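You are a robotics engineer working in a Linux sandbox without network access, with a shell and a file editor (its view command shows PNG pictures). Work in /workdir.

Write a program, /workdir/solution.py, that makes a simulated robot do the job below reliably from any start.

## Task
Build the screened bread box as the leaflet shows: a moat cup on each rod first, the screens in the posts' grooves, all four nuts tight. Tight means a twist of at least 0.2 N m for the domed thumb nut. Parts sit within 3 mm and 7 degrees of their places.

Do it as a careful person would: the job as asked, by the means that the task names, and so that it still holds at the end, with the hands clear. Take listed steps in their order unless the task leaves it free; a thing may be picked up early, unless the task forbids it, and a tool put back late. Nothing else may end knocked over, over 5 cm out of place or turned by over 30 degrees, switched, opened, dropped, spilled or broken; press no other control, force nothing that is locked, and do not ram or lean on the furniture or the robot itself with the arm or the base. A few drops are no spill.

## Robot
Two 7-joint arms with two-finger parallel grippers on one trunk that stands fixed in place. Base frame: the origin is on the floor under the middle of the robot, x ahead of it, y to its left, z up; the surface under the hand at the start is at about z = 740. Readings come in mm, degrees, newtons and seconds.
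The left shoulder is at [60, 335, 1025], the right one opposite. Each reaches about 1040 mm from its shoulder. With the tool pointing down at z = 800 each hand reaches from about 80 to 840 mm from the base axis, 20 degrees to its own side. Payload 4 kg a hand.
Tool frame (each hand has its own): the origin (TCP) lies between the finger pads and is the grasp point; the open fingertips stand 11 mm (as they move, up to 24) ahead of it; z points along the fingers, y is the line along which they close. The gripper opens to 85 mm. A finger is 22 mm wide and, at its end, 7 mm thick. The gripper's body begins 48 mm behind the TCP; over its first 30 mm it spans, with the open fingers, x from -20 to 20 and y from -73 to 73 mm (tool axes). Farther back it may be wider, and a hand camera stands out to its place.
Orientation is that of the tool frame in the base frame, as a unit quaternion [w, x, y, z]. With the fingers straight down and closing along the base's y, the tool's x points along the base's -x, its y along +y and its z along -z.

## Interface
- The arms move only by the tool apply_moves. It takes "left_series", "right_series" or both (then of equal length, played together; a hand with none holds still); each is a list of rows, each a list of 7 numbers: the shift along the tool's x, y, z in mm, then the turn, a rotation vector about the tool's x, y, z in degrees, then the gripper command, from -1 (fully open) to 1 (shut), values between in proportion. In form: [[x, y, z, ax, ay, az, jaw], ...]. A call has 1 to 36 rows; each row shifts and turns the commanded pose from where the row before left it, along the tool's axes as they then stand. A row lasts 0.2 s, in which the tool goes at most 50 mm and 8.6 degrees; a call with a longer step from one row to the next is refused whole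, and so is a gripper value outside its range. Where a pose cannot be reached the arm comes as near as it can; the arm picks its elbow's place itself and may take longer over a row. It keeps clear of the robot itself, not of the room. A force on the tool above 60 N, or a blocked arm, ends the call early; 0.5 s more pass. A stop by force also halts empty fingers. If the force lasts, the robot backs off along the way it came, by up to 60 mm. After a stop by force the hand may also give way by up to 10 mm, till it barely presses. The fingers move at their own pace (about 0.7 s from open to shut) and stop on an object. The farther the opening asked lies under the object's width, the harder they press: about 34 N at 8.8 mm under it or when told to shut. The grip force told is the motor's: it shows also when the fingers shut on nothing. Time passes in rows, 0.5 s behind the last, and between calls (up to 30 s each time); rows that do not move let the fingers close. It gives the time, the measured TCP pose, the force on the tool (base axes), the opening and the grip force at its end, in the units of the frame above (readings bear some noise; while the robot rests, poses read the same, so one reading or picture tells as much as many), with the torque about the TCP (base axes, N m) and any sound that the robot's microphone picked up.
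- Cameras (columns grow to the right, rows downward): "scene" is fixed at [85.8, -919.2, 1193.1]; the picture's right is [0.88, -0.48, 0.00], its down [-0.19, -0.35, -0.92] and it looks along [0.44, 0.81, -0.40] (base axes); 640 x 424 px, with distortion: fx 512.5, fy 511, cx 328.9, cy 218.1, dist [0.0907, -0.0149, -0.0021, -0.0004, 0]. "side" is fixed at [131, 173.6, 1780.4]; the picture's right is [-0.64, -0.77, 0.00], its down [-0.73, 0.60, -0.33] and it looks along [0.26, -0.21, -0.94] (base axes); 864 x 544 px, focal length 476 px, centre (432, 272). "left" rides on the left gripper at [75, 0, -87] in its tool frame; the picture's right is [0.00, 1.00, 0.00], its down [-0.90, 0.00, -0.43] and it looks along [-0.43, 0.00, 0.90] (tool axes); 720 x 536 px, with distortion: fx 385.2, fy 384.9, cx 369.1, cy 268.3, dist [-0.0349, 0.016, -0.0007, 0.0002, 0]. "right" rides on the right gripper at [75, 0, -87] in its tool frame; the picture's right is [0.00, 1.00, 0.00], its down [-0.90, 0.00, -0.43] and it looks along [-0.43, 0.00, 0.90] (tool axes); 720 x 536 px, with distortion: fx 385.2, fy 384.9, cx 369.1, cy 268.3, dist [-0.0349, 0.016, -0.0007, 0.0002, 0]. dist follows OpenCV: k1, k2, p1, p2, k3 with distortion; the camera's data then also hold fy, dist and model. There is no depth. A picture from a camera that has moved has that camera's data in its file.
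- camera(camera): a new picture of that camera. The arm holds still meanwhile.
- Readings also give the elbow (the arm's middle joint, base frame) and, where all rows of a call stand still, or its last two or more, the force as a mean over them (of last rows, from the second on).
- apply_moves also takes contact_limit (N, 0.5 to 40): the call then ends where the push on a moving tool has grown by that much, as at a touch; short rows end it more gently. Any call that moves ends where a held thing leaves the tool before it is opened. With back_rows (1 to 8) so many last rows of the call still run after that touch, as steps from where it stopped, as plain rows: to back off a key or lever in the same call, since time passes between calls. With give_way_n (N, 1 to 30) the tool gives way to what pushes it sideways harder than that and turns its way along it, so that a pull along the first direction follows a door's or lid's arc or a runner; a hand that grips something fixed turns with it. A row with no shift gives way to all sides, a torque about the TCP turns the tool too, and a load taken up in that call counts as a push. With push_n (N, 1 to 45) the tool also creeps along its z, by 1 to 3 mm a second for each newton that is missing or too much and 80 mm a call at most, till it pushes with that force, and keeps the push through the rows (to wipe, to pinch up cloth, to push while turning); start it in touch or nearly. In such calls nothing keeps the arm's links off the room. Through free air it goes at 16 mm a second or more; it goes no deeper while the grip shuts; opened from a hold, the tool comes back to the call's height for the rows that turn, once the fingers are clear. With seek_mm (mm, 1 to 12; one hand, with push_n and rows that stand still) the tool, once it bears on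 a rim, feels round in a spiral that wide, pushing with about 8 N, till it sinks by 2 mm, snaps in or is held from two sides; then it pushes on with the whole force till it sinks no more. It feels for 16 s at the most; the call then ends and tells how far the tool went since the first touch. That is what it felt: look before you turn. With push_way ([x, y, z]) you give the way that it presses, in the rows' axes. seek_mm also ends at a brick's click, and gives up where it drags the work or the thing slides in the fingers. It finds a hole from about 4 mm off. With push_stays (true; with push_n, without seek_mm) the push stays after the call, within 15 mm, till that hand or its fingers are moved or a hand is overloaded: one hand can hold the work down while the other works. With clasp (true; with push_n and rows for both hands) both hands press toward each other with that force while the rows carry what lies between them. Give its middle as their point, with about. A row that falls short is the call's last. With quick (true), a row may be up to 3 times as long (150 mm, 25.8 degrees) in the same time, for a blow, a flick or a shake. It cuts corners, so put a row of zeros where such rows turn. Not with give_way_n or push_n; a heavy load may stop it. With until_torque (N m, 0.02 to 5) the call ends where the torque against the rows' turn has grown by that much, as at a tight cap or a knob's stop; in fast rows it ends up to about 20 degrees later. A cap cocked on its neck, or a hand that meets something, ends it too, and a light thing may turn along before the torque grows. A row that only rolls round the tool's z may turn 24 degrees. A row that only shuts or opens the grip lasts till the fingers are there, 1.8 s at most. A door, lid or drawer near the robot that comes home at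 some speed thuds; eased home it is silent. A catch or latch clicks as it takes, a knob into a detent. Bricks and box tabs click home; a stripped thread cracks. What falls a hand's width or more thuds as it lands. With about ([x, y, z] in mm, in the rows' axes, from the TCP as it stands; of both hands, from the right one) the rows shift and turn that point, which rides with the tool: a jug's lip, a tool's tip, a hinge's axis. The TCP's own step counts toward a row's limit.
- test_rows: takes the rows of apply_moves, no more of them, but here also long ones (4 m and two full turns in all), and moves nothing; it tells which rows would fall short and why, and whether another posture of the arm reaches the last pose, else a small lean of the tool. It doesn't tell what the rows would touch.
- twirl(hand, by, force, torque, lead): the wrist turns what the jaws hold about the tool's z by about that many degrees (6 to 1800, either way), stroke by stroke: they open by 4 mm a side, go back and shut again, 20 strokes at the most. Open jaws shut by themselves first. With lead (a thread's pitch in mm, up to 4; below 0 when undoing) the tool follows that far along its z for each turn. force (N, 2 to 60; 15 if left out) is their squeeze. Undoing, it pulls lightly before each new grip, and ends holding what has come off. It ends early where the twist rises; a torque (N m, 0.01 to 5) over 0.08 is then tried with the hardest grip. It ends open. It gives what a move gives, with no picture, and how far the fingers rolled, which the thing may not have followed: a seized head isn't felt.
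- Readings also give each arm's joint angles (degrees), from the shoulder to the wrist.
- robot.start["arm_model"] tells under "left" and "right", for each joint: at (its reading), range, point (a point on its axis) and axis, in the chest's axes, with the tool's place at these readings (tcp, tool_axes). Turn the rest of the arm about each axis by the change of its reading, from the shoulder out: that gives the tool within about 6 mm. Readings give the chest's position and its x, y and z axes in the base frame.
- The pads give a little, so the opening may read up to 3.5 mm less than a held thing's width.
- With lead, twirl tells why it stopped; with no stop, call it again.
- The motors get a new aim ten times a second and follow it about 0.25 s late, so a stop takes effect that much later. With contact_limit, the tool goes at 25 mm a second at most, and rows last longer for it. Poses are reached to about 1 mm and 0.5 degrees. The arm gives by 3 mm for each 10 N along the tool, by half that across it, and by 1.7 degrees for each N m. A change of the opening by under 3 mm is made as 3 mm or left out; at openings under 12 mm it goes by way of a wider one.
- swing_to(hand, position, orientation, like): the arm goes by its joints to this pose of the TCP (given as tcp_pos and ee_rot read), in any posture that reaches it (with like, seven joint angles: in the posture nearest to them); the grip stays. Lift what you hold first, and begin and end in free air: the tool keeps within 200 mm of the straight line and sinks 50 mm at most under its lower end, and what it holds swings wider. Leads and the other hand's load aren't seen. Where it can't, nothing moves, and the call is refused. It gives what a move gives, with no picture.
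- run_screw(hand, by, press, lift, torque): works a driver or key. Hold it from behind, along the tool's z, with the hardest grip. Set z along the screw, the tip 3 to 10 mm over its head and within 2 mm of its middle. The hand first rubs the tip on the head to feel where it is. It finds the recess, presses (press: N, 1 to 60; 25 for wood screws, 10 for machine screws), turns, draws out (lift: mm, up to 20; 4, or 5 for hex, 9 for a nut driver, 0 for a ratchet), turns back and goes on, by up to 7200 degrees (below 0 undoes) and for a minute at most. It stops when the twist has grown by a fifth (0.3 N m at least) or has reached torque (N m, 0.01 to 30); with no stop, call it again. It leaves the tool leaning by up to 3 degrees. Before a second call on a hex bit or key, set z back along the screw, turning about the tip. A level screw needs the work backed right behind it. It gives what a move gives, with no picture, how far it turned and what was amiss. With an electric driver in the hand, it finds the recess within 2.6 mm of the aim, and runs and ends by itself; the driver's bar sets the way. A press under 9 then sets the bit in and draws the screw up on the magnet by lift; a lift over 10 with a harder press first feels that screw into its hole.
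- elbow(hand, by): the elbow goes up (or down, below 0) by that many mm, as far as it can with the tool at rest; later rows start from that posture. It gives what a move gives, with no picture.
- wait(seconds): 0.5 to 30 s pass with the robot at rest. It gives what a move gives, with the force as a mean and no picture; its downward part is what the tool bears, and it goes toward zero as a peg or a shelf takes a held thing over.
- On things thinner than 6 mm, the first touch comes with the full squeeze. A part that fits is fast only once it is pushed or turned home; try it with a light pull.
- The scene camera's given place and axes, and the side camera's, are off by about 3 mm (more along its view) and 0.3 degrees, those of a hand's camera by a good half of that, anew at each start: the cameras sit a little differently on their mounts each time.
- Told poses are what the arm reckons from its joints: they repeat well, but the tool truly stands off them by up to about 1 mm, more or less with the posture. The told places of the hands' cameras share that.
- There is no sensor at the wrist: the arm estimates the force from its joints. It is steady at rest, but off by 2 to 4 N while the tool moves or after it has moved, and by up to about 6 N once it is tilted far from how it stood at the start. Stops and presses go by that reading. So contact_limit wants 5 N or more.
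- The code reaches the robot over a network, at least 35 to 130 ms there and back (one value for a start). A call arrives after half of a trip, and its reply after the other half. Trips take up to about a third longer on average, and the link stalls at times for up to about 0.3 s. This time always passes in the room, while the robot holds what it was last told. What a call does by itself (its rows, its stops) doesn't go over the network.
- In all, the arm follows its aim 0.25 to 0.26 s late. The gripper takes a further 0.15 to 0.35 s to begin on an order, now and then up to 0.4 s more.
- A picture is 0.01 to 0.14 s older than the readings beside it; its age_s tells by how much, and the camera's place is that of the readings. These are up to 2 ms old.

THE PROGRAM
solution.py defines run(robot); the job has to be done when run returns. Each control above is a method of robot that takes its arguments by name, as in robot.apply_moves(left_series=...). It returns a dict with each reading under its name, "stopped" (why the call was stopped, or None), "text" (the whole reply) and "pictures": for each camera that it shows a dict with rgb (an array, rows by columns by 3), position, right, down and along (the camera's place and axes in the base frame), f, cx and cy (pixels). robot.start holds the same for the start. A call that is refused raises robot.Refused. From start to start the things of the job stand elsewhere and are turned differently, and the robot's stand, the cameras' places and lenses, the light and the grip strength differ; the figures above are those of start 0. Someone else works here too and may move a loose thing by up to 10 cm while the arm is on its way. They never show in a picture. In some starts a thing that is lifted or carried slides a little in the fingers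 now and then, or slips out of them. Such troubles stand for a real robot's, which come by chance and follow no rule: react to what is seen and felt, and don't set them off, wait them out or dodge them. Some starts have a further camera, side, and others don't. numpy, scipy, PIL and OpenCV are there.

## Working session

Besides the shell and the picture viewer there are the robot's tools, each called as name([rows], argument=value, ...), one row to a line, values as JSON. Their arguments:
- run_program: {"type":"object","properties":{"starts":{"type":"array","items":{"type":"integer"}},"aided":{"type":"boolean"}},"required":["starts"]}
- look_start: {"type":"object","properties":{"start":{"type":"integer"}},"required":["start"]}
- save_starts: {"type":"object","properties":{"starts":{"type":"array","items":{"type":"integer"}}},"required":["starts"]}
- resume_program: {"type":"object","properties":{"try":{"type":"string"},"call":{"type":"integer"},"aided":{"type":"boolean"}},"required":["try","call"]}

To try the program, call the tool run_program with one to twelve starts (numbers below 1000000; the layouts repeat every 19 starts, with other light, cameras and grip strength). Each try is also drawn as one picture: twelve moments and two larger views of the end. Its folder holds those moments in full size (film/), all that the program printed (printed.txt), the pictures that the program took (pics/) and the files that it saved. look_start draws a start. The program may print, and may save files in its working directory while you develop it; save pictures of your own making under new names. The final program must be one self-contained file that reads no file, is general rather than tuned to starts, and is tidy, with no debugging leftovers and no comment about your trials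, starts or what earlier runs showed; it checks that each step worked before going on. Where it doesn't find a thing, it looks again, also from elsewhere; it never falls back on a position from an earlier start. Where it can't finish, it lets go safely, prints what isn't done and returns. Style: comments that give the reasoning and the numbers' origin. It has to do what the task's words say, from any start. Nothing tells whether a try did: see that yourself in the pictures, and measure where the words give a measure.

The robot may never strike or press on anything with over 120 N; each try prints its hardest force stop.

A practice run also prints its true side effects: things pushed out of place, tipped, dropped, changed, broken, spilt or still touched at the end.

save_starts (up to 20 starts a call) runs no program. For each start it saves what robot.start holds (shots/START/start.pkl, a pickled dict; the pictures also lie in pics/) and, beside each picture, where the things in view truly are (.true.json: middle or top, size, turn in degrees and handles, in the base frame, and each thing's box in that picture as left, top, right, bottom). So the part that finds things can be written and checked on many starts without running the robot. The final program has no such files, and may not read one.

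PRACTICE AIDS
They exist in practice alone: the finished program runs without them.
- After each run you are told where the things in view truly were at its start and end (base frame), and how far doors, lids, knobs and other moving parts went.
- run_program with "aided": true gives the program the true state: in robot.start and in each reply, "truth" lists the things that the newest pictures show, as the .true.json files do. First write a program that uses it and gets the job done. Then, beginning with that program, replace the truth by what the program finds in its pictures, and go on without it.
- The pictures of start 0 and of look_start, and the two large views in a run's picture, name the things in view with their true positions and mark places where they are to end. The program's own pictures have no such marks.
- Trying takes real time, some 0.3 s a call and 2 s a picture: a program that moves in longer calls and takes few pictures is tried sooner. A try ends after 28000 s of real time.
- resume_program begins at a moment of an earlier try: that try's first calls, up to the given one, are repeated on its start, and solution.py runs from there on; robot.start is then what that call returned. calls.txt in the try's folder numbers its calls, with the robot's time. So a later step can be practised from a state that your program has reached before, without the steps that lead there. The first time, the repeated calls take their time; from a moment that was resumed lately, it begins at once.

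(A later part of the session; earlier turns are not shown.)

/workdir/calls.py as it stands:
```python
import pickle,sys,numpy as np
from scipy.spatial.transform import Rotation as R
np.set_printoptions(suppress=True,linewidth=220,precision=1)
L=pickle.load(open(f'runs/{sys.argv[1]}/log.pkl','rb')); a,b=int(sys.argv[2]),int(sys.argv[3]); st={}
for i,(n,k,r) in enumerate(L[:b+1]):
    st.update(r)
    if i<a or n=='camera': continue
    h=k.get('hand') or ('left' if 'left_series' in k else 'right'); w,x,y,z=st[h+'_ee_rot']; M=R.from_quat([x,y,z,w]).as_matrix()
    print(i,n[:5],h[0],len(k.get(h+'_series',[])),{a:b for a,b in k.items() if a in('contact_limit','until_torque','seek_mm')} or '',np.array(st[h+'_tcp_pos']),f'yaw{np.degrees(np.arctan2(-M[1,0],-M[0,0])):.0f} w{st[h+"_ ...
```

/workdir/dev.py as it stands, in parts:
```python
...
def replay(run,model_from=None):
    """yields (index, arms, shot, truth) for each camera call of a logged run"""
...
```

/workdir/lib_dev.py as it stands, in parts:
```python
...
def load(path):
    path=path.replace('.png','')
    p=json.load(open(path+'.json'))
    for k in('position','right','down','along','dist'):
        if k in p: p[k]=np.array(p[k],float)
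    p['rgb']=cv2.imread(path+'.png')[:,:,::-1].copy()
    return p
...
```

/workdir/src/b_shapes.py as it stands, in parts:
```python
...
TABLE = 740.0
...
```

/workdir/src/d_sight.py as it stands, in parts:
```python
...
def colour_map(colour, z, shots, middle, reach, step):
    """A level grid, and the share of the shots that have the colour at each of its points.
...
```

```bash
cd /workdir; grep -nE "trouble" runs/027_start*/notes.txt | cut -c1-170; grep -E "^ *[0-9]+ " runs/027_start12/notes.txt | awk '$1>195 && $1<330' | grep -vE "survey" | cut -c1-200 | head -50
```

```text
runs/027_start12/notes.txt:4:  35 p13 t111 c42 trouble what=the cup is not where it was
runs/027_start12/notes.txt:41: 154 p59 t372 c94 trouble what=a post is no longer where it was
runs/027_start12/notes.txt:96: 336 p122 t781 c172 trouble what=the right hand did not arrive: stopped in row 7 (right hand): the held thing left the tool; the comm
runs/027_start12/notes.txt:101: 380 p137 t906 c210 trouble what=the right hand did not arrive: [ 0.7 -2.1  9.4 -0.3 -0.6  0. ]
runs/027_start12/notes.txt:123: 468 p168 t1131 c259 trouble what=the nut is not where it was
runs/027_start12/notes.txt:128: 514 p182 t1253 c293 trouble what=the nut is not where it was
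runs/027_start12/notes.txt:137: 602 p210 t1496 c364 trouble what=the nut is not where it was
runs/027_start12/notes.txt:146: 691 p238 t1735 c436 trouble what=the nut is not where it was
runs/027_start13/notes.txt:308: 833 p258 t1720 c226 trouble what=a nut is not down on the roof
runs/027_start14/notes.txt:4:  38 p13 t118 c42 trouble what=the fingers shut to 0.0 mm on the cup
runs/027_start14/notes.txt:307: 927 p254 t1992 c263 trouble what=the left hand did not arrive: [ 5.2 -4.3 -0.3 -0.5 -0.3 -0.2]
runs/027_start18/notes.txt:26:  92 p35 t229 c49 trouble what=the cup is not where it was
runs/027_start18/notes.txt:223: 646 p241 t1390 c258 trouble what=the left hand did not arrive: [ 1.3  4.8 -6.   1.   0.2  0.3]
runs/027_start2/notes.txt:26:  92 p35 t225 c49 trouble what=the cup is not where it was
runs/027_start2/notes.txt:284: 815 p253 t1776 c268 trouble what=the left hand did not arrive: [ 3.7 -5.1 -0.4 -0.  -0.1  0.1]
 197 p74 t485 c135 measure match=[(185, (0.68)), (163, (0.75))] built=[(0.58), (0.72)] at=[732.   91.  940.5] tilt=0.5 true-est=[ 0.1 -0.9] foot=941.0 plinth=[-0.4 -0.3]
 200 p76 t487 c136 measure match=[(190, (0.7)), (158, (0.76))] built=[(0.61), (0.73)] at=[732.6  88.9 926.1] tilt=0.2 true-est=[0.4 0.1] foot=927.0 plinth=[-0.5 -0.3]
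 200 p76 t487 c136 line miss=[-0.   -0.4  -0.11 -0.03  0.2  -0.  ] offset=0.4
 203 p78 t491 c136 measure match=[(190, (0.69)), (155, (0.69))] built=[(0.52), (0.71)] at=[732.6  89.2 903.2] tilt=0.1 true-est=[-0.6 -0.2] foot=903.0 plinth=[-0.5 -0.1]
 203 p78 t491 c136 down height=147.0 stopped=None force=[0.1, 0.1, 1.5]
 207 p80 t501 c137 measure match=[(176, (0.58)), (143, (0.43))] built=[(0.72), (0.67)] at=[732.4  89.6 755.7] tilt=0.3 true-est=[-0.4 -0.6] foot=756.0 plinth=[-0.3 -0.1]
 207 p80 t501 c137 down slid=-0.5 stopped=None force=[-0.5, 1.6, 1.4]
 212 p82 t507 c138 measure match=[(66, (0.79)), (185, (0.76))] built=[(0.62), (0.71)] at=[732.6  90.  755.1] tilt=0.1 true-est=[-0.6 -1. ] foot=756.0 plinth=[-0.7 -0.8]
 212 p82 t507 c138 seated miss=[-0.2 -0.2 -1.1] turned=0 tilt=0.2
 212 p82 t507 c149 way what=floor board arm=left at=[717. 251. 762.] seat=None to=[ 600.    0. 1140.] worth=-8
 216 p83 t534 c150 close near=[('plin', 291, (0.6)), ('cup', 83, (0.59)), ('cup', 205, (0.55)), ('cup', 190, (0.56)), ('floo', 289, (0.75)), ('roof', 288, (0.63)), ('long', 13, (0.22)), ('shor', 129, 
 227 p83 t556 c150 way what=over arm=right worth=-29
 231 p85 t564 c150 measure match=[(72, (0.78)), (58, (0.79))] built=[0.0, 0.0] at=[ 596.6   -3.3 1141.5] tilt=0.5 true-est=[ 2.4 -4.7] foot=1140.0 plinth=[-0.3 -0.8]
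 241 p87 t588 c151 measure match=[(73, (0.69)), (307, (0.68))] built=[(0.79), (0.74)] at=[664.1  -3.4 941.9] tilt=0.9 true-est=[ 1.  -0.7] foot=940.0 plinth=[-0.1 -0.3]
 244 p89 t590 c152 measure match=[(73, (0.71)), (317, (0.67))] built=[(0.79), (0.74)] at=[662.7  -1.  925.3] tilt=0.2 true-est=[ 1.3 -1.1] foot=924.0 plinth=[-0.3 -0.2]
 244 p89 t590 c152 line miss=[ 0.42 -0.15 -0.7  -0.16 -0.02  0.13] offset=0.75
 247 p91 t594 c153 measure match=[(56, (0.71)), (329, (0.63))] built=[(0.75), (0.71)] at=[662.5  -1.3 910.3] tilt=0.6 true-est=[ 0.6 -0.7] foot=909.0 plinth=[-0.3 -0.1]
 247 p91 t594 c153 down height=122.3 stopped=stopped in row 10 (right hand): the force on the t force=[0.7, 0.8, 1.9]
 251 p93 t603 c154 measure match=[(55, (0.65)), (326, (0.62))] built=[(0.74), (0.7)] at=[662.7  -0.5 902.5] tilt=0.2 true-est=[ 0.3 -1.5] foot=901.0 plinth=[ 0.2 -0.9]
 251 p93 t603 c154 down felt=114.6
 255 p95 t610 c155 measure match=[(56, (0.69)), (325, (0.62))] built=[(0.7), (0.67)] at=[663.5  -0.9 824.9] tilt=0.1 true-est=[ 0.5 -1.1] foot=824.0 plinth=[-0.3 -0.8]
 255 p95 t610 c155 down slid=36.9 stopped=None force=[-0.2, 0.3, 0.8]
 265 p97 t626 c156 measure match=[(244, (0.74)), (343, (0.69))] built=[(0.67), (0.66)] at=[662.9  -0.1 788.1] tilt=0.2 true-est=[ 1.1 -1. ] foot=788.0 plinth=[ 0.5 -1.1]
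 265 p97 t626 c156 seated miss=[-0.9  0.3 -0.1] turned=0.0 tilt=0.2
 265 p97 t626 c157 way what=post arm=right at=[ 570. -299.  740.] seat=1 to=[593. -91. 796.] worth=-3
 269 p98 t645 c158 close near=[('plin', 61, (0.58)), ('cup', 26, (0.67)), ('cup', 79, (0.62)), ('floo', 75, (0.72)), ('roof', 162, (0.83)), ('post', 327, (0.75)), ('post', 159, (0.81)), ('post', 330, 
 278 p100 t663 c159 measure match=[(141, (0.58)), (295, (0.71))] built=[(0.72), (0.73)] at=[592.6 -90.  941.6] tilt=0.5 true-est=[ 0.5 -0.5] foot=942.0 plinth=[ 0.2 -1.4]
 281 p102 t666 c160 measure match=[(141, (0.63)), (292, (0.68))] built=[(0.73), (0.73)] at=[592.6 -91.3 926.2] tilt=0.4 true-est=[ 0.2 -0.5] foot=927.0 plinth=[ 0.2 -1.5]
 281 p102 t666 c160 line miss=[-0.75 -0.38 -0.07  0.26  0.33 -0.49] offset=0.99
 284 p104 t669 c161 measure match=[(146, (0.64)), (287, (0.65))] built=[(0.74), (0.72)] at=[593.4 -91.8 908.6] tilt=0.4 true-est=[ 0.3 -0.4] foot=909.0 plinth=[ 0.2 -1.4]
 284 p104 t669 c161 down height=112.4 stopped=stopped in row 10 (right hand): the force on the t force=[-1.1, 0.2, 0.4]
 287 p106 t683 c162 measure match=[(140, (0.61)), (288, (0.66))] built=[(0.73), (0.74)] at=[593.2 -91.4 828.8] tilt=0.7 true-est=[ 0.1 -0.9] foot=829.0 plinth=[ 0.  -1.2]
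 287 p106 t683 c162 down felt=32.5
 291 p108 t688 c162 measure match=[(124, (0.57)), (274, (0.54))] built=[(0.73), (0.75)] at=[593.3 -90.7 795.1] tilt=0.7 true-est=[ 0.  -0.4] foot=796.0 plinth=[ 0.1 -1.2]
 291 p108 t688 c162 down slid=-1.3 stopped=None force=[-4.2, -1.5, 1.4]
 297 p110 t694 c164 measure match=[(147, (0.58)), (392, (0.62))] built=[(0.73), (0.77)] at=[593.3 -91.  795.6] tilt=0.1 true-est=[ 0.7 -1.1] foot=796.0 plinth=[ 0.4 -1.4]
 297 p110 t694 c164 seated miss=[ 0.3 -0.1 -0.6] turned=0.4 tilt=0.1
 297 p110 t694 c165 way what=post arm=right at=[ 577. -151.  740.] seat=2 to=[592.  89. 796.] worth=-6
 302 p111 t714 c165 close near=[('plin', 124, (0.56)), ('cup', 17, (0.43)), ('cup', 51, (0.62)), ('cup', 95, (0.67)), ('floo', 174, (0.74)), ('roof', 53, (0.71)), ('long', 286, (0.72)), ('long', 286, 
 311 p113 t730 c166 measure match=[(309, (0.79)), (166, (0.71))] built=[(0.76), (0.69)] at=[592.3  90.2 940.6] tilt=0.3 true-est=[ 0.  -1.2] foot=940.0 plinth=[-0.1 -1.1]
 314 p115 t733 c168 measure match=[(316, (0.78)), (165, (0.72))] built=[(0.75), (0.68)] at=[592.9  89.2 925.3] tilt=0.3 true-est=[ 0.3 -0.4] foot=925.0 plinth=[-0.2 -0.9]
 314 p115 t733 c168 line miss=[ 0.09  0.54 -0.73 -0.21 -0.19  0.32] offset=1.04
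 317 p117 t737 c169 measure match=[(322, (0.77)), (165, (0.64))] built=[(0.77), (0.68)] at=[592.3  89.  903. ] tilt=0.2 true-est=[ 0.4 -1. ] foot=903.0 plinth=[-0. -1.]
 317 p117 t737 c169 down height=106.9 stopped=None force=[-2.4, 2.1, 3.0]
 321 p119 t746 c170 measure match=[(305, (0.71)), (138, (0.53))] built=[(0.73), (0.65)] at=[592.9  88.8 796.4] tilt=0.7 true-est=[ 0.5 -1.3] foot=796.0 plinth=[ 0.2 -1.1]
 321 p119 t746 c170 down slid=0.5 stopped=None force=[-2.3, 1.9, 4.3]
 327 p121 t752 c171 measure match=[(307, (0.77)), (171, (0.61))] built=[(0.77), (0.67)] at=[592.   89.1 795.5] tilt=0.3 true-est=[ 0.  -0.8] foot=796.0 plinth=[ 0.2 -1.1]
 327 p121 t752 c171 seated miss=[-0.3 -0.4 -0.7] turned=0.3 tilt=0.3
 327 p121 t752 c172 way what=post arm=right at=[ 567. -231.  740.] seat=0 to=[733. -91. 796.] worth=-10
```

```bash
cd /workdir; cat strokes.py | head -30; cat plinthtrack.py; cat swingchk.py; cat why.py
```

```text
import pickle,sys,numpy as np
np.set_printoptions(suppress=True,linewidth=200,precision=2)
L=pickle.load(open(f'runs/{sys.argv[1]}/log.pkl','rb'))
for i,(n,k,r) in enumerate(L):
    if 'until_torque' in k:
        h='left' if 'left_series' in k else 'right'; b=L[i-1][2]
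        ft=lambda r:np.r_[r[h+'_force'],r[h+'_ft_torque']]
        print(i,h[0],r['clock'],len(k[h+'_series']),'w',b[h+'_width'],r[h+'_width'],'tz',ft(b)[5],ft(r)[5],'f',ft(r)[:3].round(),(r['stopped'] or '')[:70])
    if n=='camera' and i>2 and any('until_torque' in x[1] for x in L[i-2:i]):
        T=r.get('truth',[])
        print('     ',[(t['name'][:5],t['centre'],t.get('turn_deg',t.get('turn'))) for t in T if ('nut' in t['name'] and t['centre'][2]>800) or 'plinth' in t['name']])
import pickle,sys,numpy as np,re
for run in sys.argv[1:]:
    L=pickle.load(open(f'runs/{run}/log.pkl','rb')); N=[(int(l.split()[0]),re.search(r'what=(\S+)',l).group(1)) for l in open(f'runs/{run}/notes.txt') if ' way ' in l]
    last=None; o=[]; P=[]
    for i,(n,k,r) in enumerate(L):
        for t in r.get('truth',[]) if n in('camera','start') else []:
            if 'plinth' in t['name']: P.append((i,np.array([*t['centre'][:2],t['yaw']])))
    for (a,w),(b,_) in zip(N,N[1:]+[(len(L),0)]):
        p0=[p for i,p in P if i<=a][-1]; p1=[p for i,p in P if i<=b][-1]; d=p1-p0; d[2]=(d[2]+180)%360-180
        if abs(d).max()>1: o.append(f'{a}:{w}{d.astype(int).tolist()}'.replace(' ',''))
    print(run,*o)
from dev import *
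run=sys.argv[1]; d=f'runs/{run}'; L=pickle.load(open(d+'/log.pkl','rb')); S=pickle.load(open(d+'/snap.pkl','rb'))
st=dict(L[0][2]); A={n:Arm(None,n,st) for n in('left','right')}; sel=list(map(int,sys.argv[2:]))
for i,(n,k,r) in enumerate(L):
    if 'refused' in r: continue
    if n=='swing_to':
        a=A[k['hand']]; q0=a.joints; c0=st['clock']; st.update(r); q1=a.joints
        sn=[s for s in S if s['call']<=i]
        if not sn or sel and i not in sel: continue
        Q=np.linspace(q0,q1,60); P=a.chain.forward(Q)[0]; H=placed(P,hand_boxes(a.width)); K=a.chain.links(Q); out=[]
        for nm,p,c in sn[-1]['things']:
            if c in('left','right'): continue
            B=placed(p,SH[nm].boxes); g=clearance(H,B); h=clearance(K,B)
            if min(g.min(),h.min())<(39 if sel else 18): out.append(f'{nm}:{g.min():.0f}@{g.argmin()} link{h.min():.0f}')
        if out or sel: print(i,k['hand'],f"{st['clock']-c0:.1f}s dq",abs(q1-np.array(k['like'])).max().round(),*out)
        if sel: print(P[::6,:3,3].round().T)
    else: st.update(r)
"""why.py step layouts: explains the planner's options for one step with the earlier steps built"""
from mock import *
def setup(n,step):
    r=Mock(n)
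    for k in r.A: r.set(k,HOME)
    r.start=dict(r.st); job=Job(r); load_world(job,n)
    for st in LEAFLET[:LEAFLET.index(step)]:
        for k,(p,seat) in enumerate(zip(job.loose(st.shape),st.seats)): p.carrier=job.plinth; p.link=Link(seat,np.eye(6)); job.seated[st][k]=p
    return job
def explain(arms,grips,ends,tag,G=-3):
    for gi,grip in enumerate(grips):
        for end in ends:
            route=end.route(grip,end.pose); ob=end.obstacles
            P=[p for p,_ in route]; gap=room(route,ob); out=[]
            for arm in arms:
                st=strain(arm,P)
                if st>40: out.append('-'); continue
                J=arm.chain.postures(P[0]); e=arm.chain.follow(J,along(P,40,8))[1].max() if len(J) else -99
                j,e2=posture_for(arm,P,np.concatenate([ob,arm.other.parked]))
                out.append(f"{arm.name[0]}:s{st:.0f} e{e:.0f}/{e2:.0f} p{clearance(placed(P,BODY),arm.other.parked).min():.0f}")
            if gap>G and set(out)!={'-'}:
                k=int(np.argmin([room(route,np.array([ob[0],b])) for b in ob[1:]]))+1
                H=end.pose@grip.hold
                print('  ',tag,f'g{gi} {end.pose[:2,3].round()} yaw{yaw_of(end.pose):.0f} dir{np.degrees(np.arctan2(H[1,2],H[0,2])):.0f} cam{H[:2,0].round(1)} gap {gap:.0f}',*out,ob[k][0].round() if gap<5 else '')
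if __name__=='__main__':
  step=getattr(dev,sys.argv[1]); G=float(os.environ.get('G',-3)); sel=eval(os.environ.get('GR','slice(None)'))
  for n in map(int,sys.argv[2:]):
    job=setup(n,step); parts=job.loose(step.shape); print('layout',n,job.plinth.pose[:2,3],round(yaw_of(job.plinth.pose)))
    ob=job.obstacles(parts[0])
    explain(job.arms,step.grips[sel],job.origins(parts,job.obstacles),'take',G)
    explain(job.arms,step.grips[sel],[End(functools.partial(placing,short=step.short),job.plinth.pose@s@spin,ob) for s in step.seats for spin in step.shape.spins],'place',G)
    if os.environ.get('ST'): explain(job.arms,step.grips[sel],[End(giving,station(y),ob) for y in range(0,360,45)],'give',G)
```

```bash
cd /workdir; sed -n 94,104p runs/027_start12/notes.txt | cut -c1-260; python3 calls.py 027_start12 328 338 | cut -c1-260;  python3 calls.py 027_start12 366 384 | cut -c1-200; python3 calls.py 027_start2 790 816 | cut -c1-170
```

```text
 331 p122 t772 c172 close near=[('plin', 106, (0.53)), ('cup', 133, (0.71)), ('cup', 86, (0.7)), ('floo', 136, (0.75)), ('roof', 206, (0.73)), ('post', 326, (0.75)), ('post', 47, (0.52)), ('post', 328, (0.71))] at=[ 567.9 -230.8  739.7] tilt=0.0 true-est=[ 0.1
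 336 p122 t781 c172 STOP why=stopped in row 7 (right hand): the held thing left the tool; the commanded pose is now the measured one
 336 p122 t781 c172 trouble what=the right hand did not arrive: stopped in row 7 (right hand): the held thing left the tool; the comm
 367 p134 t843 c208 survey plint(662,-0,-90) cup(593,89,45) cup(593,-91,-30) cup(734,-90,60) floor(663,0,-90) post(593,-91,1) post(592,89,-90) cup(732,89,60) roof(694,-248,-88) long (544,264,97) long (578,268,97) short(509,259,97) short(476,255,97) post(588,-3
 367 p134 t843 c208 way what=post arm=right at=[ 588. -391.  740.] seat=0 to=[733. -90. 796.] worth=-16
 370 p135 t884 c209 close near=[('roof', 139, (0.72)), ('post', 173, (0.8)), ('fall', 84, (0.76))] at=[ 587.8 -391.1  739.9] tilt=0.0 true-est=[ 0.2 -0.9] foot=740.0 plinth=[ 0.7 -1.4]
 379 p137 t903 c210 measure match=[(153, (0.25)), (308, (0.64))] built=[(0.73), (0.71)] at=[ 728.3 -100.1  943.9] tilt=7.5 true-est=[-2.  -2.9] foot=917.0 plinth=[ 0.2 -1.4]
 380 p137 t906 c210 trouble what=the right hand did not arrive: [ 0.7 -2.1  9.4 -0.3 -0.6  0. ]
 415 p149 t992 c247 survey plint(662,-0,-90) cup(593,89,45) cup(593,-91,-30) cup(734,-90,60) floor(663,-0,-90) post(593,-91,0) post(592,89,-90) cup(732,89,60) roof(694,-249,-88) long (543,263,97) long (578,268,97) short(476,255,97) short(509,259,97) post(598,-
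 415 p149 t992 c248 way what=post arm=right at=[ 598. -386.  740.] seat=0 to=[733. -90. 796.] worth=-21
 418 p150 t1034 c248 close near=[('roof', 153, (0.73)), ('post', 173, (0.81)), ('fall', 133, (0.75))] at=[ 598.3 -386.8  739.9] tilt=0.0 true-est=[ 0.7 -0.2] foot=740.0 plinth=[ 0.7 -0.4]
328 swing l 0  [ 424.3  498.6 1116.2] yaw-155 w36.5 [-0. -2. -2.]  
329 swing r 0  [ 566.7 -231.2  976. ] yaw-12 w36.5 [-1. -1. -1.]  
330 apply r 3  [ 567.1 -231.2  891.4] yaw-12 w36.5 [-2. -1. -0.]  
332 apply r 1 {'contact_limit': 10} [ 568.7 -231.9  891.5] yaw-12 w36.5 [-2.  0. -1.]  
333 apply r 7 {'contact_limit': 10} [ 568.5 -231.5  836.4] yaw-12 w36.5 [-2. -0.  0.]  
334 apply r 1  [ 568.6 -231.4  836.5] yaw-12 w22.0 [-2. -0.  1.]  
335 apply r 4  [ 567.8 -232.3  881.9] yaw-12 w22.0 [-1.  1. -1.]  
336 apply r 7  [ 567.8 -231.5 1038.1] yaw-12 w0.0 [-0.  1. -1.] stopped in row 7 (right hand): the held thing left the tool; heard: thud
337 apply r 1  [ 567.8 -231.4 1037.9] yaw-12 w12.2 [-0.  1. -1.]  
338 apply r 6 {'contact_limit': 15} [ 556.9 -229.1 1082.1] yaw-12 w12.2 [-2. -1. -0.]  
366 apply r 11  [ 486.9 -325.9 1032.8] yaw100 w12.2 [0. 0. 1.]  
368 swing r 0  [ 587.8 -390.8  976.2] yaw-98 w12.2 [-1. -1. -1.]  
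369 apply r 3  [ 588.5 -390.9  891.6] yaw-97 w36.1 [-1.  0.  3.]  
371 apply r 1 {'contact_limit': 10} [ 588.5 -392.6  891.9] yaw-98 w36.1 [-3.  1.  2.]  
372 apply r 7 {'contact_limit': 10} [ 587.7 -391.7  836.7] yaw-98 w36.1 [-2.  1.  1.]  
373 apply r 1  [ 587.7 -391.7  837. ] yaw-98 w22.0 [-2.  2.  2.]  
374 apply r 4  [ 588.1 -392.1  882. ] yaw-98 w22.0 [-2.  2. -0.]  
375 apply r 7  [ 587.6 -391.4 1039.1] yaw-98 w22.0 [-1.  0. -2.]  
376 apply r 15  [ 732.   -91.2 1038.9] yaw-180 w22.8 [-4. -3.  1.]  
377 swing l 0  [ 585.7   -5.1 1047.4] yaw-30 w36.5 [ 2. -1. -1.]  
380 apply r 6  [ 729.   -92.8 1031. ] yaw180 w23.6 [-2. -4. 10.]  
381 apply r 2 {'contact_limit': 20} [ 728.1  -91.6 1027.6] yaw180 w23.6 [-0. -2. -2.]  
382 swing l 0  [ 424.   498.3 1116.1] yaw-155 w36.5 [ 1. -2.  1.]  
383 apply r 15  [ 587.6 -389.1 1037.2] yaw-99 w22.8 [-2.  2. -0.]  
384 apply r 34 {'contact_limit': 6} [ 587.7 -389.1  862.6] yaw-99 w22.8 [-1. -0.  1.] stopped in row 31 (right hand): the force on the tool change 
790 apply l 1  [463.7  87.4 935.8] yaw-163 w36.5 [1. 0. 1.]  
791 apply l 16  [469.1  86.1 935.7] yaw-54 w36.5 [-0.  1.  1.]  
792 apply l 1  [469.   85.8 936. ] yaw-54 w24.8 [-0.  0.  1.]  
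793 apply l 15 {'until_torque': 0.30000000000000004} [463.9  87.5 935.8] yaw-163 w24.8 [-4.  2.  2.]  
794 apply l 1  [463.9  87.6 935.8] yaw-163 w36.5 [1. 1. 1.]  
795 apply l 16  [469.4  85.9 935.3] yaw-55 w36.5 [-1.  2.  1.]  
796 apply l 1  [469.   85.6 935.2] yaw-55 w24.8 [-2.  1.  1.]  
797 apply l 15 {'until_torque': 0.30000000000000004} [464.2  88.2 935.1] yaw-162 w24.8 [-4.  2.  1.]  
798 apply l 1  [464.2  88.3 935.2] yaw-163 w36.5 [ 0. -0.  1.]  
799 apply l 16  [468.6  85.4 936.6] yaw-54 w36.5 [-1.  2.  0.]  
800 apply l 1  [469.8  86.2 936.6] yaw-54 w24.8 [1. 3. 0.]  
801 apply l 15 {'until_torque': 0.30000000000000004} [464.1  88.1 936.3] yaw-163 w24.8 [-5.  5.  4.]  
802 apply l 1  [464.1  88.1 936.4] yaw-163 w36.7 [ 0.  0. -0.]  
803 apply l 16  [468.8  84.5 935.7] yaw-55 w36.7 [-1.  2.  1.]  
804 apply l 1  [470.1  85.7 935.8] yaw-55 w24.8 [1. 3. 1.]  
805 apply l 15 {'until_torque': 0.30000000000000004} [462.5  88.7 936. ] yaw-162 w24.8 [-6.  3.  3.]  
806 apply l 1  [462.5  88.7 936.1] yaw-162 w36.5 [ 0. -0.  2.]  
807 apply l 16  [469.   85.  935.7] yaw-54 w36.5 [1. 1. 2.]  
808 apply l 1  [470.   85.5 935.9] yaw-54 w25.7 [3. 2. 3.]  
809 apply l 15 {'until_torque': 0.30000000000000004} [462.9  89.2 935.6] yaw-163 w25.1 [-6.  5.  3.]  
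810 apply l 1  [462.9  89.2 935.7] yaw-163 w35.9 [0. 0. 1.]  
811 apply l 16  [469.9  84.3 935.9] yaw-55 w35.9 [-0.  1.  1.]  
812 apply l 1  [471.5  85.3 936.1] yaw-55 w24.8 [2. 3. 2.]  
813 apply l 15 {'until_torque': 0.30000000000000004} [461.3  91.  935.8] yaw-162 w24.8 [-6.  8.  6.]  
814 apply l 1  [461.3  91.  935.9] yaw-162 w36.5 [0. 1. 3.]  
815 apply l 16  [470.2  81.7 935.4] yaw-55 w36.5 [-0.  2.  1.]  
816 apply l 1  [470.2  81.7 935.4] yaw-55 w48.3 [-0.  2.  1.]  
```

```bash
cd /workdir; sed -n 212,224p runs/027_start18/notes.txt | cut -c1-200; for r in 2 4 13 14 18; do echo $r; grep -E " (way|down) " runs/027_start$r/notes.txt | awk '/what=nut/{p=1} /what=strokes/{p=0} p' | sed -e 's/.*what=nut.*/|/' -e 's/.* down //' -e 's/stopped=stopped in row \([0-9]*\).*/s\1/' -e 's/stopped=None.*//' | tr '\n' ' '; echo; grep -E " stroke | nut gap" runs/027_start$r/notes.txt | awk '/stops=[1-9]/{printf "%s/%s ",$6,$7} /gap/{print $6}' | sed -e 's/turns=//g' -e 's/stops=//g'; done
```

```text
 622 p232 t1324 c251 measure match=[(93, (0.49)), (97, (0.59))] built=[(0.62), (0.67)] at=[ 499.  -157.8  915.4] tilt=0.3 true-est=[-205.   531.8] foot=740.0 plinth=[ 0.6 -0.4]
 622 p232 t1324 c251 seated miss=[-0.2 -0.2  0.3] turned=0 tilt=0.3
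 622 p232 t1324 c251 way what=nut arm=left at=[295. 375. 740.] seat=1 to=[ 360. -144.  909.] worth=-21
 626 p233 t1344 c251 close near=[('nut', 60, (0.72))] at=[294.2 375.7 740. ] tilt=0.0 true-est=[-0.2 -1.7] foot=740.0 plinth=[ 0.6 -0.4]
 635 p235 t1361 c253 measure match=[(53, (0.73)), (86, (0.29))] built=[(0.74), (0.54)] at=[ 358.9 -144.   942. ] tilt=0.6 true-est=[ 0.2 -1.1] foot=942.0 plinth=[ 0.2 -0.9]
 638 p237 t1365 c255 measure match=[(58, (0.71)), (95, (0.35))] built=[(0.7), (0.54)] at=[ 359.8 -143.3  925.7] tilt=1.0 true-est=[ 0.2 -0.5] foot=926.0 plinth=[ 0.4 -1.1]
 638 p237 t1365 c255 line miss=[-0.14  0.11 -0.26  1.03 -0.04  0.  ] offset=0.29
 641 p239 t1368 c256 measure match=[(55, (0.68)), (96, (0.33))] built=[(0.67), (0.53)] at=[ 360.4 -143.7  919.3] tilt=0.7 true-est=[-0.5 -1.4] foot=919.0 plinth=[ 0.1 -1.3]
 641 p239 t1368 c256 down height=10.3 stopped=stopped in row 6 (left hand): the force on the too force=[-0.8, -2.4, -0.1]
 644 p241 t1383 c258 measure match=[(40, (0.62)), (82, (0.31))] built=[(0.71), (0.57)] at=[ 352.5 -146.3  914.6] tilt=0.4 true-est=[-0.5 -1.7] foot=915.0 plinth=[-0.9 -1.6]
 644 p241 t1383 c258 down felt=5.6
 646 p241 t1390 c258 trouble what=the left hand did not arrive: [ 1.3  4.8 -6.   1.   0.2  0.3]
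 675 p253 t1449 c271 survey plint(433,-66,-97) cup(491,-164,-62) cup(513,15,-82) floor(433,-66,-97) roof(433,-65,-97) long (363,-58,-97) long (502,-75,83) short(444,24,173) short(421,-154,173) post(35
2
| height=6.7  | height=13.3 s6 felt=6.1 | height=6.9  | height=6.6  
6.0/1 6.1/2 6.2/3 gap=1.22
0.4/1 0.9/1 1.0/2 1.4/1 1.4/2 1.4/3 gap=0.34
6.0/1 6.1/2 6.1/3 gap=1.25
1.7/1 3.9/1 6.1/1 6.1/2 6.2/3 gap=1.3
4
| height=6.3  | height=6.1 s6 | height=6.3  | height=6.8 s6 
6.1/1 6.5/1 6.6/2 6.7/3 gap=0.67
6.2/1 6.5/1 6.7/2 6.7/3 gap=0.04
6.2/1 6.2/2 6.3/3 gap=0.79
6.0/1 6.1/2 6.1/3 gap=0.83
13
| height=6.9  | height=5.9  | height=6.1  | height=6.4 s6 
4.5/1 4.9/1 6.2/1 6.2/2 6.3/3 gap=0.85
4.9/1 5.7/1 6.1/1 6.1/2 6.4/3 gap=1.9
0.3/1 0.3/2 0.3/3 gap=1.01
6.6/1 6.6/2 6.8/3 gap=1.14
5.8/1 5.9/2 6.0/3 gap=0.26
14
| height=6.2  | height=6.1  | height=6.7  | height=6.2  
2.2/1 6.1/1 6.1/2 6.2/3 gap=0.32
6.0/1 6.1/2 6.2/3 gap=0.34
4.7/1 4.8/2 4.8/3 gap=0.42
6.1/1 6.1/2 6.2/3 gap=1.01
18
| height=5.8  | height=6.1  | height=6.2  | height=10.3 s6 felt=5.6 | 
6.1/1 6.1/2 6.1/3 gap=0.76
6.2/1 6.5/2 6.5/3 gap=1.01
6.0/1 6.1/2 6.1/3 gap=0.29
1.9/1 2.3/1 6.1/1 6.1/2 6.1/3 gap=0.29
```

```bash
cd /workdir; cat > tbl.py <<'E'
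from dev import *
ims=[]
for run in sys.argv[1:]:
    R=[]
    for r in replay(run):
        R.append(r)
        if len(R)==12: break
    shots=[r[2] for r in R]
    grid,sh=colour_map('table',TABLE,shots,(500,0),(330,600),5)
    m=5*cv2.distanceTransform(np.pad((sh>0.45).astype(np.uint8),1),cv2.DIST_L2,3)[1:-1,1:-1]
    im=np.dstack([sh*255]*3).astype(np.uint8); im[m>40]=(0,200,0); im[m>60]=(0,255,255)
    im=cv2.resize(im[::-1,::-1],None,fx=2,fy=2,interpolation=0); cv2.putText(im,run,(5,15),0,.5,(0,0,255)); ims.append(im)
    print(run,(m>40).sum(),(m>60).sum())
while len(ims)%3: ims.append(ims[0]*0)
cv2.imwrite('v1.png',np.vstack([np.hstack(ims[i:i+3]) for i in range(0,len(ims),3)]))
E
ls runs | grep -E "^01[89]" | tr '\n' ' '; python3 tbl.py 027_start2 027_start4 027_start12 027_start13 027_start14 027_start18 025_start0 025_start1 025_start3 025_start6 025_start9 023_start5
```

```text
018_start20 018_start21 018_start22 018_start24 018_start25 018_start26 018_start27 018_start28 018_start29 018_start30 019_start23 019_start31 019_start33 019_start34 019_start35 019_start36 019_start37 027_start2 1365 241
027_start4 1382 190
027_start12 790 211
027_start13 1124 78
027_start14 1579 208
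027_start18 1279 98
025_start0 1367 85
025_start1 827 0
025_start3 1102 9
025_start6 1065 61
025_start9 785 0
023_start5 777 0
```

View /workdir/v1.png

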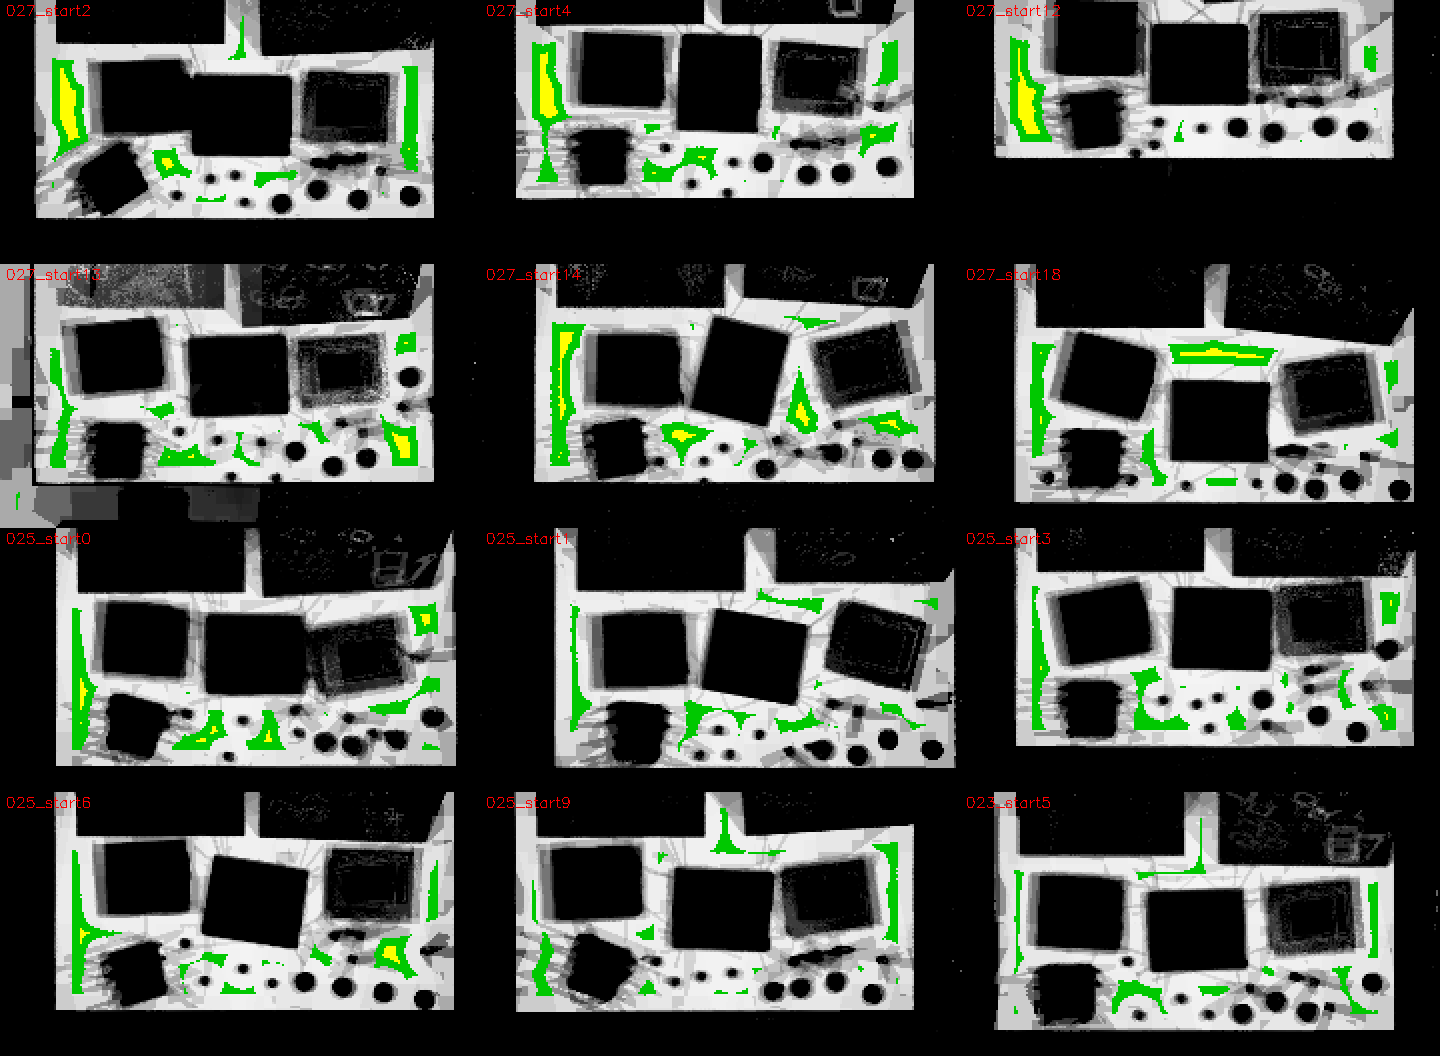

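```bash
cd /workdir; python3 calls.py 027_start18 636 650 j | cut -c1-330; python3 - <<'E'
import pickle,numpy as np
L=pickle.load(open('/workdir/runs/027_start18/log.pkl','rb'))
for i in (645,646): print(np.round(L[i][1]['left_series'],1).tolist()); print(L[i][2]['text'][:300])
print(L[642][2]['text'][:600])
E
```

```text
636 apply l 5  [ 360.9 -136.8  952.6] yaw84 w24.8 [-1. -3.  0.] [  8.  41. -61.  97.  25.  38.  25.]  
639 apply l 6 {'contact_limit': 6} [ 361.2 -136.6  945.5] yaw85 w24.8 [-1. -2. -0.] [  8.  42. -60.  98.  26.  36.  25.] stopped in row 6 (left hand): the force on the tool changed  
642 apply l 3 {'seek_mm': 3} [ 353.6 -139.1  940.7] yaw81 w24.8 [ -2. -11.   8.] [  7.  43. -61.  99.  26.  34.  28.]  the left tool went since the first touch: [-7.5, -2.8, -0.5]
645 apply l 1  [ 353.6 -139.   940.7] yaw81 w38.1 [-0. -2.  0.] [  7.  43. -61.  99.  26.  34.  28.]  
646 apply l 7 {'contact_limit': 12} [ 355.  -134.3  985.8] yaw84 w38.1 [ 0. -2.  1.] [  7.  38. -63.  94.  22.  44.  26.]  
647 swing r 0  [ 425.2 -497.9 1116.1] yaw155 w38.1 [ 1. -1.  3.] [-25.  12.   0.  80.  -0.  88.   0.]  
648 swing l 0  [ 424.7  499.  1116. ] yaw-155 w38.1 [ 1. -2. -0.] [-26.  12.  -2.  80.   0.  88.  -0.]  
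649 swing l 0  [ 364.7  299.8 1044.3] yaw0 w38.1 [ 0. -1. -0.] [ -42.   53. -103.   92.   36.  108.  119.]  
650 apply l 1  [ 364.7  299.8 1044.4] yaw0 w38.1 [ 0. -1. -0.] [ -42.   52. -103.   92.   36.  108.  119.]  
[[0.0, 0.0, 0.0, -0.0, 0.0, 0.0, 0.1]]
clock: 1386.9
left_tcp_pos: [353.6, -139.0, 940.7]
left_ee_rot: [-0.207, -0.627, 0.73, -0.179]
left_force: [-0.2, -1.9, 0.5]
left_mean force: [-0.32, -1.92, 0.61]
left_ft_torque: [0.19, -0.16, 0.12]
left_width: 38.1
left_grasp_force: 0.0
left_joint angles: [7.0, 42.8, -61.3, 99.1, 25.6, 34.4, 28.0]

[[3.8, -0.0, -6.2, 0.1, -0.3, -0.2, 0.1], [3.8, -0.0, -6.2, 0.1, -0.3, -0.2, 0.1], [3.8, -0.0, -6.2, 0.1, -0.3, -0.2, 0.1], [3.8, -0.0, -6.2, 0.1, -0.3, -0.2, 0.1], [3.7, -0.0, -6.3, 0.1, -0.3, -0.2, 0.1], [3.7, -0.0, -6.3, 0.1, -0.3, -0.2, 0.1], [3.7, -0.0, -6.3, 0.1, -0.3, -0.2, 0.1]]
clock: 1389.6
left_tcp_pos: [355.0, -134.3, 985.8]
left_ee_rot: [-0.189, -0.645, 0.722, -0.164]
left_force: [0.3, -2.2, 0.6]
left_ft_torque: [0.14, 0.03, 0.12]
left_width: 38.1
left_grasp_force: 0.1
left_joint angles: [7.3, 38.3, -62.8, 93.9, 22.2, 43.6, 26.5]
left_elbow: [316.0, 306.0, 1357.8]
righ
clock: 1383.3
left_tcp_pos: [353.6, -139.1, 940.7]
left_ee_rot: [-0.208, -0.627, 0.729, -0.178]
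left_force: [-2.2, -10.8, 8.1]
left_mean force: [-1.09, -3.19, 7.36]
left_ft_torque: [0.1, -0.14, 0.12]
left_width: 24.8
left_grasp_force: 32.6
left_joint angles: [7.0, 42.8, -61.3, 99.0, 25.5, 34.5, 28.0]
left_elbow: [341.0, 304.1, 1337.0]
right_tcp_pos: [360.1, -221.9, 1019.9]
right_ee_rot: [-0.296, 0.644, -0.641, -0.295]
right_force: [-0.2, 3.1, 1.5]
right_mean force: [-0.04, 3.01, 1.66]
right_ft_torque: [-0.32, -0.15, 0.13]
right_width: 38.1
right_grasp_force: 0.0
right_joint angles: [-69.0, 24.
```

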